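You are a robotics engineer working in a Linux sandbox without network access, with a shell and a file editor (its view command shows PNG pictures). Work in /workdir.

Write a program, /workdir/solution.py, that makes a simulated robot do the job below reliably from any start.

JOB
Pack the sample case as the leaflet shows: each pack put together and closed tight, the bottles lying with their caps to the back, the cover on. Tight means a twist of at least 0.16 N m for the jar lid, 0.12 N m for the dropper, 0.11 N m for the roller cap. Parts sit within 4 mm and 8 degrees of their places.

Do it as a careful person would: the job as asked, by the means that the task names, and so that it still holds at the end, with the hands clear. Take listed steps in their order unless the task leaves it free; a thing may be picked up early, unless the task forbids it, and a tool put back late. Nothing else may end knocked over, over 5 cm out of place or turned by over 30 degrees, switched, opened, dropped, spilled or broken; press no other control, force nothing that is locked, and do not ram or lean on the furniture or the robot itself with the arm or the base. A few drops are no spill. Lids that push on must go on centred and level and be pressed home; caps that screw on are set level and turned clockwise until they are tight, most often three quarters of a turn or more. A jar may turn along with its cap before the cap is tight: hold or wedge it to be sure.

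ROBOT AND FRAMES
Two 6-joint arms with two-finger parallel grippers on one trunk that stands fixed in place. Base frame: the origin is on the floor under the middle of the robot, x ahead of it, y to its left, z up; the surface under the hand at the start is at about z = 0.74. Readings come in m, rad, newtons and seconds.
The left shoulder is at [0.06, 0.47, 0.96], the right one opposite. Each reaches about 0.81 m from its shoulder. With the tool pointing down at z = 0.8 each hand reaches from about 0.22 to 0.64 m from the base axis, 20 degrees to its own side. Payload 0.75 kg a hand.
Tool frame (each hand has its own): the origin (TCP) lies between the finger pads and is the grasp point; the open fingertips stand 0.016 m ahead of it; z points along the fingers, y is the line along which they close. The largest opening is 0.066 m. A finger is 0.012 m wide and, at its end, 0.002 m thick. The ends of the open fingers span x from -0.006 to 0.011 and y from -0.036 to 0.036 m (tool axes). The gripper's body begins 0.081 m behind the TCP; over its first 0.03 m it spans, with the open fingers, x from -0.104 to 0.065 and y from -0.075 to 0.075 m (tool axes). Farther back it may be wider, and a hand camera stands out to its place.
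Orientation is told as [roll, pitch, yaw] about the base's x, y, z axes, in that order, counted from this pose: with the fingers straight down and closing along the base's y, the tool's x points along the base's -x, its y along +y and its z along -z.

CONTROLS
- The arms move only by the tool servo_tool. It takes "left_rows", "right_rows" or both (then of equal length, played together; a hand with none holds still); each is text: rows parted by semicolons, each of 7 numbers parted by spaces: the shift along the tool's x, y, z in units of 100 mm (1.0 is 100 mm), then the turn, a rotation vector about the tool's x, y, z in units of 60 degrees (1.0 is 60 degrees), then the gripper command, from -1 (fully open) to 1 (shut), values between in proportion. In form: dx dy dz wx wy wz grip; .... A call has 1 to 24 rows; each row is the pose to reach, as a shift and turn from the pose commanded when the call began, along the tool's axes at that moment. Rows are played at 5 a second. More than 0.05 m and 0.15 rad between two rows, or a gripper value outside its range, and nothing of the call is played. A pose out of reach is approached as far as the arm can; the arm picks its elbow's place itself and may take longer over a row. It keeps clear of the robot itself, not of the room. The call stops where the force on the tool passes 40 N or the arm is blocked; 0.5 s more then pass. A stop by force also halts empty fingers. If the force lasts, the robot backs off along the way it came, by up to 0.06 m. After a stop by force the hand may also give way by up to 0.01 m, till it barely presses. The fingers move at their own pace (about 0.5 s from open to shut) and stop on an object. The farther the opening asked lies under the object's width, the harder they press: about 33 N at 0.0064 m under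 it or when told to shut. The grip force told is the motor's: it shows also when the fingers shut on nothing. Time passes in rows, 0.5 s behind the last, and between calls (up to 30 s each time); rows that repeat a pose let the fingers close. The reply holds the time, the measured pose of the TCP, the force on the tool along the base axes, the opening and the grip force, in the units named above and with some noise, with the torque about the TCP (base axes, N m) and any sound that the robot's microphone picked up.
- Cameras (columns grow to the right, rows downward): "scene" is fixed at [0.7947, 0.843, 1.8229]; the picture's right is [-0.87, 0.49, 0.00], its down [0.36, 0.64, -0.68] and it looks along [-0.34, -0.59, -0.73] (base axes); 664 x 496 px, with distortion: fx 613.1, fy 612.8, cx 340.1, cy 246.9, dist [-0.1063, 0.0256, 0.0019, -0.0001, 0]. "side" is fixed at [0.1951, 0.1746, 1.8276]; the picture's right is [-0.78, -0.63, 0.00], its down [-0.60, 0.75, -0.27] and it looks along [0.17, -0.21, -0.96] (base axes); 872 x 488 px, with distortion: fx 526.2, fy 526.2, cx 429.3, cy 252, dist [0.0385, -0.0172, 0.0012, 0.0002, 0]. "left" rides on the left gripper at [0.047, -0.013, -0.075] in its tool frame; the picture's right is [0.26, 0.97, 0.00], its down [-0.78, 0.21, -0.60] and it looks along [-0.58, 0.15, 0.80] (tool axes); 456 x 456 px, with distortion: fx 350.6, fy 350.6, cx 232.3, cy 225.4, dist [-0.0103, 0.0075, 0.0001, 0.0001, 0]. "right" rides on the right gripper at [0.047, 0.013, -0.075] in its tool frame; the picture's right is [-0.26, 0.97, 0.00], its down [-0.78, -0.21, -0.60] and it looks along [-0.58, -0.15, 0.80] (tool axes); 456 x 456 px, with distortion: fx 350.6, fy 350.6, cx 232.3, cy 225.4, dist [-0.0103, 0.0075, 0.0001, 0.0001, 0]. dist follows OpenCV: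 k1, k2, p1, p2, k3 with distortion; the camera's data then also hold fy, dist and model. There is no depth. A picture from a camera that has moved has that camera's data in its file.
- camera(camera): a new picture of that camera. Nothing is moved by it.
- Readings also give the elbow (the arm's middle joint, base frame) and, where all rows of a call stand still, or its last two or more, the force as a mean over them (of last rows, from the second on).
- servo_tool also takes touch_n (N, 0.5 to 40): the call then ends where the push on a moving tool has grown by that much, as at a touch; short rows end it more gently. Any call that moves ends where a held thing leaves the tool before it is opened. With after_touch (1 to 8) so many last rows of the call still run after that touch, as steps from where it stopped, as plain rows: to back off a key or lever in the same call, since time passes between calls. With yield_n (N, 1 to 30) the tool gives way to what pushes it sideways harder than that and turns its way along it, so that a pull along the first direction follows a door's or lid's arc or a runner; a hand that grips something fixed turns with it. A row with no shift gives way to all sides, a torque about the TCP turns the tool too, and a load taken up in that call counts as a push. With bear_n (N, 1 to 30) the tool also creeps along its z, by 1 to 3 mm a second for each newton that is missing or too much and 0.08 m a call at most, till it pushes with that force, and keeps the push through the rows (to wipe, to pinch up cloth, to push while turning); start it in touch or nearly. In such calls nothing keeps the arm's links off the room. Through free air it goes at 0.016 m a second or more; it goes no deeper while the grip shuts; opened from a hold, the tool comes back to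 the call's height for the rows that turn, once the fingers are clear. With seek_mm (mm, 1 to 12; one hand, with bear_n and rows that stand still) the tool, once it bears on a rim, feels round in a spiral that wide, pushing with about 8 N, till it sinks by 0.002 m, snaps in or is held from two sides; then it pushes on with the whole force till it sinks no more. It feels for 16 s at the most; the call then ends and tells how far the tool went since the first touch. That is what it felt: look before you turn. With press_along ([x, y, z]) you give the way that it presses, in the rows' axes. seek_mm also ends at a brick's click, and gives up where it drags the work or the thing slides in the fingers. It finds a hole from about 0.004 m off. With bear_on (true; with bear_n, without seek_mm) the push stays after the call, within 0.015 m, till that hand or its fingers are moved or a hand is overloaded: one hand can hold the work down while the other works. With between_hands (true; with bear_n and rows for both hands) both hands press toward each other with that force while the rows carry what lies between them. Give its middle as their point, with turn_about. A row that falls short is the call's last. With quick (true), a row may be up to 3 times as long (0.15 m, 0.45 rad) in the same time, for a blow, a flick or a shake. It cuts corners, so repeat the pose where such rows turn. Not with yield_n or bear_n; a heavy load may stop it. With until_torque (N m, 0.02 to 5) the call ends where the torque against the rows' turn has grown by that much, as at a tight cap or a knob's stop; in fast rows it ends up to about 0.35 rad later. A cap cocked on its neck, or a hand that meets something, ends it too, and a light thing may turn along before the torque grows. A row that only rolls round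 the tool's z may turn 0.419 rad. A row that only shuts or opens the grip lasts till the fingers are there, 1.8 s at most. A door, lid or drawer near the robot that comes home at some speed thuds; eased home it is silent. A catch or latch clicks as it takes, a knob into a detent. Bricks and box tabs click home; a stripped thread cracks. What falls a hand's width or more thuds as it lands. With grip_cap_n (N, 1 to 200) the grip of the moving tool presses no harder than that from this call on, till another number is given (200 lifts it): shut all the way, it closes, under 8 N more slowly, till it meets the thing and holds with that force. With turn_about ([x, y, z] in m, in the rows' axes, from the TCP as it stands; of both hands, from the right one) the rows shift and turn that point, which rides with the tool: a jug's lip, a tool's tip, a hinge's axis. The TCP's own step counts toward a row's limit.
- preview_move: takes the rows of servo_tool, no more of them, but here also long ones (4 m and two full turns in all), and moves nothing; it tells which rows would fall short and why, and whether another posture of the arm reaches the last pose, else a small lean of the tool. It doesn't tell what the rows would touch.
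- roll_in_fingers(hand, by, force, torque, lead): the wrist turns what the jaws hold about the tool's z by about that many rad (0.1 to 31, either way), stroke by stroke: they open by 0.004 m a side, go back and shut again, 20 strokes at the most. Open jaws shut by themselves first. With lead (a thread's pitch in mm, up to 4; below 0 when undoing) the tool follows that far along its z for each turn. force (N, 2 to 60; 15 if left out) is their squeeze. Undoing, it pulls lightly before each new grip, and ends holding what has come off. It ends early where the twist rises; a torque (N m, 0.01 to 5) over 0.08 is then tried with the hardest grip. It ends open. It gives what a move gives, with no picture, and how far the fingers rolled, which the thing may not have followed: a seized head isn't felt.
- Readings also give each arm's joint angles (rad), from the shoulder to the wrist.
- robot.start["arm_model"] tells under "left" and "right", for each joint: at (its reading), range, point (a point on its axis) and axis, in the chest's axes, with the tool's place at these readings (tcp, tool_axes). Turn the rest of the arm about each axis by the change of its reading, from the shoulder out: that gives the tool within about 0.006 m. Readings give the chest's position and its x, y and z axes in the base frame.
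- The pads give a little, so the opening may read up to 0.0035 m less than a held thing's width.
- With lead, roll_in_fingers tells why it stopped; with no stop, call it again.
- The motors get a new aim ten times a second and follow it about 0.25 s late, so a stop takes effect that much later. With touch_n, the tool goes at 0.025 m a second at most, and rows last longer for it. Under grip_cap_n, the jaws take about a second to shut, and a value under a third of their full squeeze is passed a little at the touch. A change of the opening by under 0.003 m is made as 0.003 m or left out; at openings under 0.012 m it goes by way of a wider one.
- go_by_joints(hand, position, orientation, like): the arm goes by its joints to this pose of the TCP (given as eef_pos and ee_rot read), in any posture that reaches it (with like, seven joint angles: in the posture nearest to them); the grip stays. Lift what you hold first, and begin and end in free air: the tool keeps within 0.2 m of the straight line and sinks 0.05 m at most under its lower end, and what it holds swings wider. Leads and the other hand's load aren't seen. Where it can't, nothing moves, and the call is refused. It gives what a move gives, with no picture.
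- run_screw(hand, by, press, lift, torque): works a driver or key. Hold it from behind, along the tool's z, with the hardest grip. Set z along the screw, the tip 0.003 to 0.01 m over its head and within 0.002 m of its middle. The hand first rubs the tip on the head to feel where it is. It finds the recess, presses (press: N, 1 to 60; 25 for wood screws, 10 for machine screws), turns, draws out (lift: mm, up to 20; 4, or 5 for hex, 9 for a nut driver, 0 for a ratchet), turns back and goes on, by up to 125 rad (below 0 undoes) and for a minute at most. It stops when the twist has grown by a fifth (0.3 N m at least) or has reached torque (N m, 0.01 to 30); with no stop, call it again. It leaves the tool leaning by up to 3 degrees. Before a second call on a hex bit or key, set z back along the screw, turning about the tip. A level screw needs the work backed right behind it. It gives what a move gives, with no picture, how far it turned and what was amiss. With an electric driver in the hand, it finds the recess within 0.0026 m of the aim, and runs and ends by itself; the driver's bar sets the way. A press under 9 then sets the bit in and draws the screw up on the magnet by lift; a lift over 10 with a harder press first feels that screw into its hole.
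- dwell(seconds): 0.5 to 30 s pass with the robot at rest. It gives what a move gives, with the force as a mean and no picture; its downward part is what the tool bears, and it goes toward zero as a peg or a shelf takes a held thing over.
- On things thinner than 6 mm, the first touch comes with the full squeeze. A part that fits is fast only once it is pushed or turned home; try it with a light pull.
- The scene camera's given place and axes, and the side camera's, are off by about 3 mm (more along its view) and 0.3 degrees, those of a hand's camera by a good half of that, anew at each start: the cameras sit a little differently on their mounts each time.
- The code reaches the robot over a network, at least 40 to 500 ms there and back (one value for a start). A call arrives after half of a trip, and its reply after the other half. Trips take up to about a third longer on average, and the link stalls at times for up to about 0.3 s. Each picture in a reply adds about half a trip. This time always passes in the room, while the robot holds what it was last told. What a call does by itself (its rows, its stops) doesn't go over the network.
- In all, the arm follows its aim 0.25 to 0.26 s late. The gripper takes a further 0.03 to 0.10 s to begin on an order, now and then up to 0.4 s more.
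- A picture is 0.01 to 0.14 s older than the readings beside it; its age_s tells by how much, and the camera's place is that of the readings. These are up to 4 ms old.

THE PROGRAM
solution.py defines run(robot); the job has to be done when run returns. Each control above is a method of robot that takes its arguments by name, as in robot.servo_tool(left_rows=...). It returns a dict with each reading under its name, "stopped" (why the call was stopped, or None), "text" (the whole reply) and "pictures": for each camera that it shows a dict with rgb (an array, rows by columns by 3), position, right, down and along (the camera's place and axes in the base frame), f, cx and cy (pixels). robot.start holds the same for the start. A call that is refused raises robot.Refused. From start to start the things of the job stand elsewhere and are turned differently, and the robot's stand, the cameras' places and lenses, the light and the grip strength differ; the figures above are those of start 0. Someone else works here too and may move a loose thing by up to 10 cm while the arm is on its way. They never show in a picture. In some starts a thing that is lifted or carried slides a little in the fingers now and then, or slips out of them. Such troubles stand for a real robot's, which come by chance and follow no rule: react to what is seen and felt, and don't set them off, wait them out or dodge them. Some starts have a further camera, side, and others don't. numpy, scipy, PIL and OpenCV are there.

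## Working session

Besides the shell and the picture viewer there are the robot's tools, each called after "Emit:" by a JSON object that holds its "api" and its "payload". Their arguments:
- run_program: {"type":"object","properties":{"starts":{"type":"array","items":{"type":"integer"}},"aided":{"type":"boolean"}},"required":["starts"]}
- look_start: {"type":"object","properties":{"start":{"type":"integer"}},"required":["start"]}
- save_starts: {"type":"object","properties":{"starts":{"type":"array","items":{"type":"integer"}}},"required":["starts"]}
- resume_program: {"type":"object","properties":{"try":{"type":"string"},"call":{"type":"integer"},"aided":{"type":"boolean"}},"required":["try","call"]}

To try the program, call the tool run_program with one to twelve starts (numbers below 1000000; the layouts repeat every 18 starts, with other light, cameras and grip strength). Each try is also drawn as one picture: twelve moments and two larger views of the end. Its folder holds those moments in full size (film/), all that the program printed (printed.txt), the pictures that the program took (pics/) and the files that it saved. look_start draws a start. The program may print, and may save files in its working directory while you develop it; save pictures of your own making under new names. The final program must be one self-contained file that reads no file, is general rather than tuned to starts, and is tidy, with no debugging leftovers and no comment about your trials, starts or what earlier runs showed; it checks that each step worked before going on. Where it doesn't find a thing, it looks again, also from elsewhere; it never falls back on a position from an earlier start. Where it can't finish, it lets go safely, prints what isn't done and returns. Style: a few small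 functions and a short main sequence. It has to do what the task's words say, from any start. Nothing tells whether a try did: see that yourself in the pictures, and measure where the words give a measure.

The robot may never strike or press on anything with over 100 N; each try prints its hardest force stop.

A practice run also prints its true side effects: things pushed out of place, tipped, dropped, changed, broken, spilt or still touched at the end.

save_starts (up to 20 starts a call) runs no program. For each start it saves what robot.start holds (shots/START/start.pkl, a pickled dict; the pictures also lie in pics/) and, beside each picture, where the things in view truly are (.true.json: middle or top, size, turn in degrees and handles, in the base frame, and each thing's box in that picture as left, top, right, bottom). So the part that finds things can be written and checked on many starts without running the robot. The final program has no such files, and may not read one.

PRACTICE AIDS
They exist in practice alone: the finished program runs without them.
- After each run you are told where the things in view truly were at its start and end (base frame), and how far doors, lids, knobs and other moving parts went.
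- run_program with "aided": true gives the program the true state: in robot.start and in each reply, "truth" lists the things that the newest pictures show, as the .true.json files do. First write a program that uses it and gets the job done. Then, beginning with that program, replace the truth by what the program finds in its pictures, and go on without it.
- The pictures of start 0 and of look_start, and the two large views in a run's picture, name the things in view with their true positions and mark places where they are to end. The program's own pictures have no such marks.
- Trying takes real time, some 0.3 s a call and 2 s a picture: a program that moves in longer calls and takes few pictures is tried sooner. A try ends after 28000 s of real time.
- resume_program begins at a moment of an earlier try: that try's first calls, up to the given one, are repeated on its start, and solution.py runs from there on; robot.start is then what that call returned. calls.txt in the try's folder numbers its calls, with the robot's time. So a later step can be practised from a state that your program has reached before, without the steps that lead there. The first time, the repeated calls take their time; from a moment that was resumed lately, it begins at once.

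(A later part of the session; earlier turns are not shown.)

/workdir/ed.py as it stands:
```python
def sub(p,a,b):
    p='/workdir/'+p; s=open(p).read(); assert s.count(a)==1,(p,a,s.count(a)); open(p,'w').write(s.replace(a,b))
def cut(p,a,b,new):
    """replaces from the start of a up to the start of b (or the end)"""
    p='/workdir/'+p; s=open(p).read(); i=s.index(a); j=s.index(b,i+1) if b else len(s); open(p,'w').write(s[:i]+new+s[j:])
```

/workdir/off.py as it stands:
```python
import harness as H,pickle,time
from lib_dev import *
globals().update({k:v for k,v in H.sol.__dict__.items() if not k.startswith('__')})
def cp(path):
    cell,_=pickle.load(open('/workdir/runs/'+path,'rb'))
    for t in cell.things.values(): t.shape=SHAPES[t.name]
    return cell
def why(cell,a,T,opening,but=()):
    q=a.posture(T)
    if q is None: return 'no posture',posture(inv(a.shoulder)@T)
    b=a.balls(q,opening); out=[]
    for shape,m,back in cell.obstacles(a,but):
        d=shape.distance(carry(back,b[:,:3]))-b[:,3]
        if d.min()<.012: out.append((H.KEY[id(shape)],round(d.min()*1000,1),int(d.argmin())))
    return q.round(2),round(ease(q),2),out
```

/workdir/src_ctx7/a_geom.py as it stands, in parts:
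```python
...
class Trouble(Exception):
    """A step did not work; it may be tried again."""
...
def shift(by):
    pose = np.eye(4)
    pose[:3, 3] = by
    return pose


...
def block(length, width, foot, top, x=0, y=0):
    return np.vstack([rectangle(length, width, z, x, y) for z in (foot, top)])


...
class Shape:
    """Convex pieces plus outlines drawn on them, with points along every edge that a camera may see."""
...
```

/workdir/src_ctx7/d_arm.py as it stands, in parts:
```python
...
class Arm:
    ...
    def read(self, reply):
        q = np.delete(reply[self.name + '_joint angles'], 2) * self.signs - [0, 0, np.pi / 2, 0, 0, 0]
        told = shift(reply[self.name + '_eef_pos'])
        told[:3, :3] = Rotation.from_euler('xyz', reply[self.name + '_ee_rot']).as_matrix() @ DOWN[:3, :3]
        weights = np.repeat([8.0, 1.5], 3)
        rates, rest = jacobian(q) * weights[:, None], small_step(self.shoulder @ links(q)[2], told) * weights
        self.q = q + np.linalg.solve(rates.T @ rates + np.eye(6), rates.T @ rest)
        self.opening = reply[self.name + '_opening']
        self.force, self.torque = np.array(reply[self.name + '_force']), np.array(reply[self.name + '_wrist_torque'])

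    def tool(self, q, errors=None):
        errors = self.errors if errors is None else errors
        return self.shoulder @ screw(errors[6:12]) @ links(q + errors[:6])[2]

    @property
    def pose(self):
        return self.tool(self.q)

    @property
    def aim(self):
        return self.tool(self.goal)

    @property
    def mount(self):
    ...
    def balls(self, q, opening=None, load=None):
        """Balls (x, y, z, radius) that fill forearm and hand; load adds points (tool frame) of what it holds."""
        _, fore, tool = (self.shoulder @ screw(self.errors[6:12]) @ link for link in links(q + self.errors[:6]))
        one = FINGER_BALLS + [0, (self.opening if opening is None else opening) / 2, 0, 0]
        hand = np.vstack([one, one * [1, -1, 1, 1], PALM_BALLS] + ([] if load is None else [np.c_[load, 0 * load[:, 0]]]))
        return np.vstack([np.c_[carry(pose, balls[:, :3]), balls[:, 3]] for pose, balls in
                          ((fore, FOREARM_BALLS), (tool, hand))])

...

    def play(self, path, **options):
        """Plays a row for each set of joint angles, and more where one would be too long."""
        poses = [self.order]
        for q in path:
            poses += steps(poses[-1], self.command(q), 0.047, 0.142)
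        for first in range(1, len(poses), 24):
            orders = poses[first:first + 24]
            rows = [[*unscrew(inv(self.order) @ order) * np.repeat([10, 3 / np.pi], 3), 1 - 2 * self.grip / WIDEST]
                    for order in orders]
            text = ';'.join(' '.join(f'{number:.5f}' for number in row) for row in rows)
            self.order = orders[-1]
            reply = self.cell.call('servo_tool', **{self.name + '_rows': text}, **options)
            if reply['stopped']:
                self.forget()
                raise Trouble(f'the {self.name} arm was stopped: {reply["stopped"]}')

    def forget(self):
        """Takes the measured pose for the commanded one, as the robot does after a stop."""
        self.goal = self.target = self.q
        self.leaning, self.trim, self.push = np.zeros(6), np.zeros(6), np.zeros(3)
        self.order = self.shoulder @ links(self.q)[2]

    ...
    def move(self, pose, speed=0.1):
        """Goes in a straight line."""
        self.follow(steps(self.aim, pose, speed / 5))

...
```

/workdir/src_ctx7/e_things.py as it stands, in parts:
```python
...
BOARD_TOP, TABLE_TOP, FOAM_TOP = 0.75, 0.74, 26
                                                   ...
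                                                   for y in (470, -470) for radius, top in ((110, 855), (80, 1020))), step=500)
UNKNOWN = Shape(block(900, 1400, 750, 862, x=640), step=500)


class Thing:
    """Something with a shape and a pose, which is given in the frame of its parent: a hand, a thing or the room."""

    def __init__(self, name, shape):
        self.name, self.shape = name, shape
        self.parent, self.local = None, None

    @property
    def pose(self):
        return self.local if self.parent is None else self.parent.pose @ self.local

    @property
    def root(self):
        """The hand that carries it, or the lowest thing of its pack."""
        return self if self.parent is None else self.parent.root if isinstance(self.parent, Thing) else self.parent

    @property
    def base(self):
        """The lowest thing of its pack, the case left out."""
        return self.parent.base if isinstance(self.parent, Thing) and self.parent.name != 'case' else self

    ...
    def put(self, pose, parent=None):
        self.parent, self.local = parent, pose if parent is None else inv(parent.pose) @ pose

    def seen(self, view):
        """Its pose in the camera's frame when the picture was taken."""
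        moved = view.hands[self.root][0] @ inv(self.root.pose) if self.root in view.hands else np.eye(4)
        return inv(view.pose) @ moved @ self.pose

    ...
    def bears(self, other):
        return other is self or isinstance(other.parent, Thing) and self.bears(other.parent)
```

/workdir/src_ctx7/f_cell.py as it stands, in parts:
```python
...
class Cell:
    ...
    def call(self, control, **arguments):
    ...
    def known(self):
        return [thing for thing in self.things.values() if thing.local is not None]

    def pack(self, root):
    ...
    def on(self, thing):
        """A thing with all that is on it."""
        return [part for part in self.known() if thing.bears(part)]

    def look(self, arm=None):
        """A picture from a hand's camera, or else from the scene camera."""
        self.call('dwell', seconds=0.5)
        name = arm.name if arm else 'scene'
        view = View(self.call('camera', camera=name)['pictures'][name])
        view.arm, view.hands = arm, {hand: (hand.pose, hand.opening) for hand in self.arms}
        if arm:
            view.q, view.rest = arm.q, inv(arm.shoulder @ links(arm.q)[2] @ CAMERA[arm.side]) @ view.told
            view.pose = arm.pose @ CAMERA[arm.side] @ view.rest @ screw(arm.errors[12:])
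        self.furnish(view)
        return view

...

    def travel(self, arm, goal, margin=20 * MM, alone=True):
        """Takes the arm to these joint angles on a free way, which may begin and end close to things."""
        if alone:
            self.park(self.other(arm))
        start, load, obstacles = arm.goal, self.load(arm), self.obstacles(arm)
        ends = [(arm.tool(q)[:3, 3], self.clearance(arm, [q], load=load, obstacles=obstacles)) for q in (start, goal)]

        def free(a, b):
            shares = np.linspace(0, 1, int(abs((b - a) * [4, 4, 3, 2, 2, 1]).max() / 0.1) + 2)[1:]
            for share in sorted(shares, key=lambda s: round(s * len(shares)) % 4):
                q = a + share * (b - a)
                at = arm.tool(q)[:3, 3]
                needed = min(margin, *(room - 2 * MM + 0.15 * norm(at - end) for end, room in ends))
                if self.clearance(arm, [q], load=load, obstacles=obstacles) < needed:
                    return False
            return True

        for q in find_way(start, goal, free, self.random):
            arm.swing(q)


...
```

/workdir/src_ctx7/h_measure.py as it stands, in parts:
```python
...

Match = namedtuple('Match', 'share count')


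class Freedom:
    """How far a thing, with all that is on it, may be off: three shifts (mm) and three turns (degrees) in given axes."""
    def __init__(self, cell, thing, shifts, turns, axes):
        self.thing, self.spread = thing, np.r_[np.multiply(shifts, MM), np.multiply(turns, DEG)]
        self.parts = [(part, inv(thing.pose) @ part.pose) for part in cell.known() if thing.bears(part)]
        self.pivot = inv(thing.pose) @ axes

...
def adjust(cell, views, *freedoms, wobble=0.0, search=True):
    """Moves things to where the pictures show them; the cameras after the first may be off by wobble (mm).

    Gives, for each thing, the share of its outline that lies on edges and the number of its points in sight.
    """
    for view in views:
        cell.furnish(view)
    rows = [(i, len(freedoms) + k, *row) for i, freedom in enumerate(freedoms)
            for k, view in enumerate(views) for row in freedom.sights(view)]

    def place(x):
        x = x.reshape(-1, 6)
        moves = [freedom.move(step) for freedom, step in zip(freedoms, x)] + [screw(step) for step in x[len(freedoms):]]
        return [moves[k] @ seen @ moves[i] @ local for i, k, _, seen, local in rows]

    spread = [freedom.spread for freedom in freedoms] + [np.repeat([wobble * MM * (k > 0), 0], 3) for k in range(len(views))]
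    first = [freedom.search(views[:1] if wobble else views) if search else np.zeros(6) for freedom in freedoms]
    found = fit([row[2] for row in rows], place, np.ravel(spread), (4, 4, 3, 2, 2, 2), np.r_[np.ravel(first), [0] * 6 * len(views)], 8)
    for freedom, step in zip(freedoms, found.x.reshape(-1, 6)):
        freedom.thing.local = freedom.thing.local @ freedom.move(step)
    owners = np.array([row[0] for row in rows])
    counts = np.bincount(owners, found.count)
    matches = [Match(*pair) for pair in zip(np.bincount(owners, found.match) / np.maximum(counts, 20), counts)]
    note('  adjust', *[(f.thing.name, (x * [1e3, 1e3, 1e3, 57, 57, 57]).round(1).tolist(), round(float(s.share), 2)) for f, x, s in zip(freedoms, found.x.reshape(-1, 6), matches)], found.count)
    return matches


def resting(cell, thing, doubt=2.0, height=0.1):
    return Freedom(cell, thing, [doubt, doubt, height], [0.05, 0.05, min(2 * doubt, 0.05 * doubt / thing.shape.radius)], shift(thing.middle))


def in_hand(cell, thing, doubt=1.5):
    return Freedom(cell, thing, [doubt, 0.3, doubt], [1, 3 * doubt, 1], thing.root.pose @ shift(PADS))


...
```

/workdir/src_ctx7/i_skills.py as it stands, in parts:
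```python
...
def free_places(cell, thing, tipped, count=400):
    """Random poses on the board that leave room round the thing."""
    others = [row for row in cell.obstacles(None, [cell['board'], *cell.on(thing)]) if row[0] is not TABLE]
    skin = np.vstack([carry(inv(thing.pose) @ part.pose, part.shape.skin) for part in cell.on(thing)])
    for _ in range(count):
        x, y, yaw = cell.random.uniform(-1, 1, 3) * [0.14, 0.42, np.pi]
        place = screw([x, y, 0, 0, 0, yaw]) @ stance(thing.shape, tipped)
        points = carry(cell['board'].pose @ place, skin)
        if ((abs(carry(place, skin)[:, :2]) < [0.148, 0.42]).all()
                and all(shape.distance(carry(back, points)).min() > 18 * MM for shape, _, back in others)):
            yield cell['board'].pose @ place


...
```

```bash
cd /workdir && df -h . | tail -1; du -sh runs; du -sh runs/039_start18/* | sort -h | tail -5; ls runs/039_start18/looks | wc -l; sed -n 1,40p runs/039_start18/log.txt | cut -c1-200; cat looks.py; grep -h "said" runs/*/log.txt | cut -d' ' -f4- | cut -c1-220 | sed 's/[0-9.-]\+/N/g' | sort | uniq -c | sort -rn | head -20
```

```text
/dev/vda        252G  3.2G   78G   4% /
1.7G	runs
8.0K	runs/039_start18/cp_survey.pkl
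1.1M	runs/039_start18/film.png
2.4M	runs/039_start18/film
20M	runs/039_start18/pics
38M	runs/039_start18/looks
61
[6 10s cpu2]   adjust ('board', [-0.6, -0.7, -0.0, 0.0, 0.0, 0.0], 0.51) [480]
[6 10s cpu3]   adjust ('case', [2.6, -0.1, 0.0, 0.0, 0.0, 0.1], 0.06) [378]
[10 21s cpu4]   adjust ('board', [-1.0, -0.6, -0.0, 0.0, 0.0, -0.0], 0.74) [606]
[10 21s cpu6]   adjust ('case', [1.3, 0.2, 0.0, 0.0, 0.0, 0.0], 0.7) [717]
[42 94s cpu12] calibrated left [0.4, -0.1, 0.4, -8.7, -1.4, 13.0, 3.9, 1.3, 1.7, -2.3, 2.1, 0.2, 1.1, 1.8, 0.2, -2.8, 1.6, 3.4] [0.7, 0.8, 0.9, 1.1, 0.8, 0.8, 0.9, 1.0, 1.1] [503.7, 20.15]
[68 156s cpu20] calibrated right [1.7, 3.5, -0.7, -7.1, 14.0, -6.4, 6.2, -0.5, 2.1, 0.2, 0.6, 0.8, 1.2, -1.7, -0.2, 3.0, 1.1, 0.1] [0.8, 0.7, 0.7, 0.7, 1.6, 0.7, 0.5, 1.1, 1.4] [503.67, 19.58]
[68 156s cpu20] SURVEY
[114 246s cpu21] CHECKPOINT survey 114
[114 246s cpu21] CLOSE
[120 260s cpu21]   of perfume bottle ['0117', '0120']
[126 271s cpu21]   of roller bottle ['0123', '0126']
[133 286s cpu21]   of perfume cap ['0129', '0133']
[140 298s cpu21]   of dropper bottle ['0137', '0140']
[148 313s cpu22]   of roller cap ['0143', '0148']
[155 329s cpu22]   of insert ['0151', '0155']
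[161 339s cpu22]   of dropper ['0158', '0161']
[169 358s cpu22]   of hanger ['0164', '0169']
[176 372s cpu23]   of compact ['0173', '0176']
[183 389s cpu23]   of cup ['0180', '0183']
[189 399s cpu23]   of lid ['0186', '0189']
[195 411s cpu23]   of liner ['0192', '0195']
[205 431s cpu23]   of cover ['0199', '0205']
[211 442s cpu24]   of jar ['0208', '0211']
"""dev: python3 looks.py RUN names(comma) half k tags... -> view/a.png with the believed state before the look's adjust"""
from off import *
import sys
run,names,half,k=sys.argv[1],sys.argv[2].split(','),int(sys.argv[3]),float(sys.argv[4])
ims=[]
for tag in sys.argv[5:]:
    cell,v=H.replay(f'runs/{run}/looks/{int(tag):04d}.pkl')
    ts=[cell[n.replace('_',' ')] for n in names]; ts=[t for t in ts if t.local is not None]
    ims.append(H.overlay(cell,v,ts,k,half or None))
sheet(ims,'a',min(len(ims),max(1,int(1700/ims[0].shape[1]))),1,sys.argv[5:])
    192   said servo_tool ["right joints allow a turn about the tool's z of: [N, N]"]
      3   said servo_tool ['heard: snap'] 
      1   said servo_tool ['the right forearm leant on something, up to N N', 'stops so far: N', 'stopped in row N (right hand): the arm was blocked; the commanded pose is now the measured one']
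      1   said servo_tool ['stops so far: N, the hardest at N N', 'stopped in row N (right hand): the force on the tool passed its limit at N N (the readings are from after the stop); the commanded pose is now the measured one
      1   said servo_tool ['heard: snap']
      1   said roll_in_fingers ['fingers rolled: N', 'strokes: N', 'stopped: the twist at the wrist rose to the torque asked for'] [[N, N, N, N, N, N, N], [N, N, N, N, N, N, N
      1   said roll_in_fingers ['fingers rolled: N', 'strokes: N', 'stopped: the grip shut on nothing'] [[N, N, N, N, N, N, N], [N, N, N, N, N, N, N]]
      1   said go_by_joints ['stops so far: N, the hardest at N N']
```

```bash
cd /workdir && cat > /tmp/e1.py <<'E'
import sys; sys.path.insert(0,'/workdir')
from ed import *
# ---- arm
sub('src/d_arm.py','''            reply = self.cell.call('servo_tool', **{self.name + '_rows': text}, **options)
            if reply['stopped']:
                self.forget()
                raise Trouble(f'the {self.name} arm was stopped: {reply["stopped"]}')
''','''            stopped = self.cell.call('servo_tool', **{self.name + '_rows': text})['stopped']
            if stopped:
                self.forget()
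            self.cell.check_holds()
            if stopped:
                raise Trouble(f'the {self.name} arm was stopped: {stopped}')
''')
sub('src/d_arm.py','def play(self, path, **options):','def play(self, path):')
sub('src/d_arm.py',"""        self.opening = reply[self.name + '_opening']
""","""        self.opening = reply[self.name + '_opening']
        self.holding = self.opening > 4 * MM and reply[self.name + '_grip_force'] > 1
""")
# ---- things
cut('src/e_things.py','class Thing:','    @property\n    def pose','''class Thing:
    """Something with a shape and a pose, which is given in the frame of its parent: a hand, a thing or the room."""

    def __init__(self, name, shape):
        self.name, self.shape = name, shape
        self.parent, self.local, self.last = None, None, None
        self.tight = False

    @property
    def known(self):
        return self.local is not None and (not isinstance(self.parent, Thing) or self.parent.known)

''')
sub('src/e_things.py','''    def seen(self, view):''','''    def lose(self):
        self.last, self.parent, self.local = self.pose, None, None

    def seen(self, view):''')
# ---- cell
sub('src/f_cell.py','''        return [thing for thing in self.things.values() if thing.local is not None]
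''','''        return [thing for thing in self.things.values() if thing.known]

    def loose(self):
        """The things that rest by themselves and that anybody may move."""
        return [thing for thing in self.known() if thing.parent is None and thing.name not in ('board', 'leaflet')]

    def held(self, arm):
        return next((thing for thing in self.known() if thing.parent is arm), None)

    def check_holds(self):
        """Raises Trouble if a hand no longer has its thing."""
        for arm, other in self.arms, self.arms[::-1]:
            if (thing := self.held(arm)) and not arm.holding:
                thing.put(thing.pose, other) if other.holding and not self.held(other) else thing.lose()
                raise Trouble(f'the {thing.name} slipped out of the {arm.name} hand')
''')
sub('src/f_cell.py','''        return [part for part in self.known() if thing.bears(part)]''','''        return [part for part in self.things.values() if thing.bears(part)]''')
sub('src/f_cell.py','''        self.call('dwell', seconds=0.5)
''','''        self.call('dwell', seconds=0.5)
        self.check_holds()
''')
sub('src/f_cell.py','''    def travel(self, arm, goal''','''    def rise(self, arm):
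        """Lifts a hand and its load above whatever may stand on the table."""
        q, load = arm.goal, self.load(arm)
        while (arm.balls(q, None, load) @ [0, 0, 1, -1]).min() < BOARD_TOP + 0.085 and q[1] > LOWEST[1] + 0.1:
            q = q - 0.03 * np.eye(6)[1]
        if q is not arm.goal:
            self.travel(arm, q, alone=False)

    @contextmanager
    def wary(self, height):
        """Keeps the arms out of the room over the table up to this height, where there may be things not yet seen."""
        self.room.append((UNKNOWN, shift(Z * (BOARD_TOP + height))))
        try:
            yield
        finally:
            self.room.pop()

    def travel(self, arm, goal''')
sub('src/e_things.py',"UNKNOWN = Shape(block(900, 1400, 750, 862, x=640), step=500)","UNKNOWN = Shape(block(900, 1400, -120, 0, x=640), step=500)")
# ---- measure
sub('src/h_measure.py',"""Match = namedtuple('Match', 'share count')
""",'''class Match(namedtuple('Match', 'share count')):
    """The share of an outline that lies on edges, and the number of its points in sight."""

    @property
    def evidence(self):
        return (self.share - 0.1) * self.count ** 0.5
''')
sub('src/h_measure.py','''may be off by wobble (mm).

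    Gives, for each thing, the share of its outline that lies on edges and the number of its points in sight.
    """''','''may be off by wobble (mm). Gives a Match each."""''')
sub('src/h_measure.py',"for part in cell.known() if thing.bears(part)]","for part in cell.on(thing)]")
cut('src/h_measure.py','def resting(','def in_hand(','''def resting(cell, thing, doubt=2.0, height=0.1):
    tilt = 2 if abs(thing.pose[2, 2] * norm(thing.pose[:2, 2])) > 0.03 else 0.05
    return Freedom(cell, thing, [doubt, doubt, height], [tilt, tilt, min(2 * doubt, 0.05 * doubt / thing.shape.radius)], shift(thing.middle))


''')
open('/workdir/src/h_measure.py','a').write('''

def is_absent(match):
    return match.share < 0.15 and match.count > 30


def confirm(thing, match):
    """Gives a thing up for lost if it does not show where it should."""
    if is_absent(match):
        thing.lose()
        raise Trouble(f'the {thing.name} is not where it was')


def measure_held(cell, view, thing):
    """Measures how a thing lies in the hand, searching wider if it seems to have slid."""
    local = thing.local
    near, = adjust(cell, [view], in_hand(cell, thing))
    if near.share < 0.33:
        local, thing.local = thing.local, local
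        if adjust(cell, [view], in_hand(cell, thing, 4.5))[0].evidence < near.evidence + 1:
            thing.local = local
''')
E
python3 /tmp/e1.py && sed -n 1,30p src/h_measure.py
```

```text
# ---------------------------------------------------------------- measuring things that are about where they should be

class Match(namedtuple('Match', 'share count')):
    """The share of an outline that lies on edges, and the number of its points in sight."""

    @property
    def evidence(self):
        return (self.share - 0.1) * self.count ** 0.5


class Freedom:
    """How far a thing, with all that is on it, may be off: three shifts (mm) and three turns (degrees) in given axes."""

    def __init__(self, cell, thing, shifts, turns, axes):
        self.thing, self.spread = thing, np.r_[np.multiply(shifts, MM), np.multiply(turns, DEG)]
        self.parts = [(part, inv(thing.pose) @ part.pose) for part in cell.on(thing)]
        self.pivot = inv(thing.pose) @ axes

    def move(self, step):
        return self.pivot @ screw(step) @ inv(self.pivot)

    def sights(self, view):
        return [(Sight(view, part.shape, [part]), self.thing.seen(view), local) for part, local in self.parts]

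    def search(self, views, fine=MM):
        """The step, on a grid over the whole spread, with most of the outline on edges."""
        sizes = np.repeat([fine, 1.5 * fine / self.thing.shape.radius], 3)
        axes = [span(2.5 * spread, size) if spread > size else [0] for spread, size in zip(self.spread, sizes)]
```

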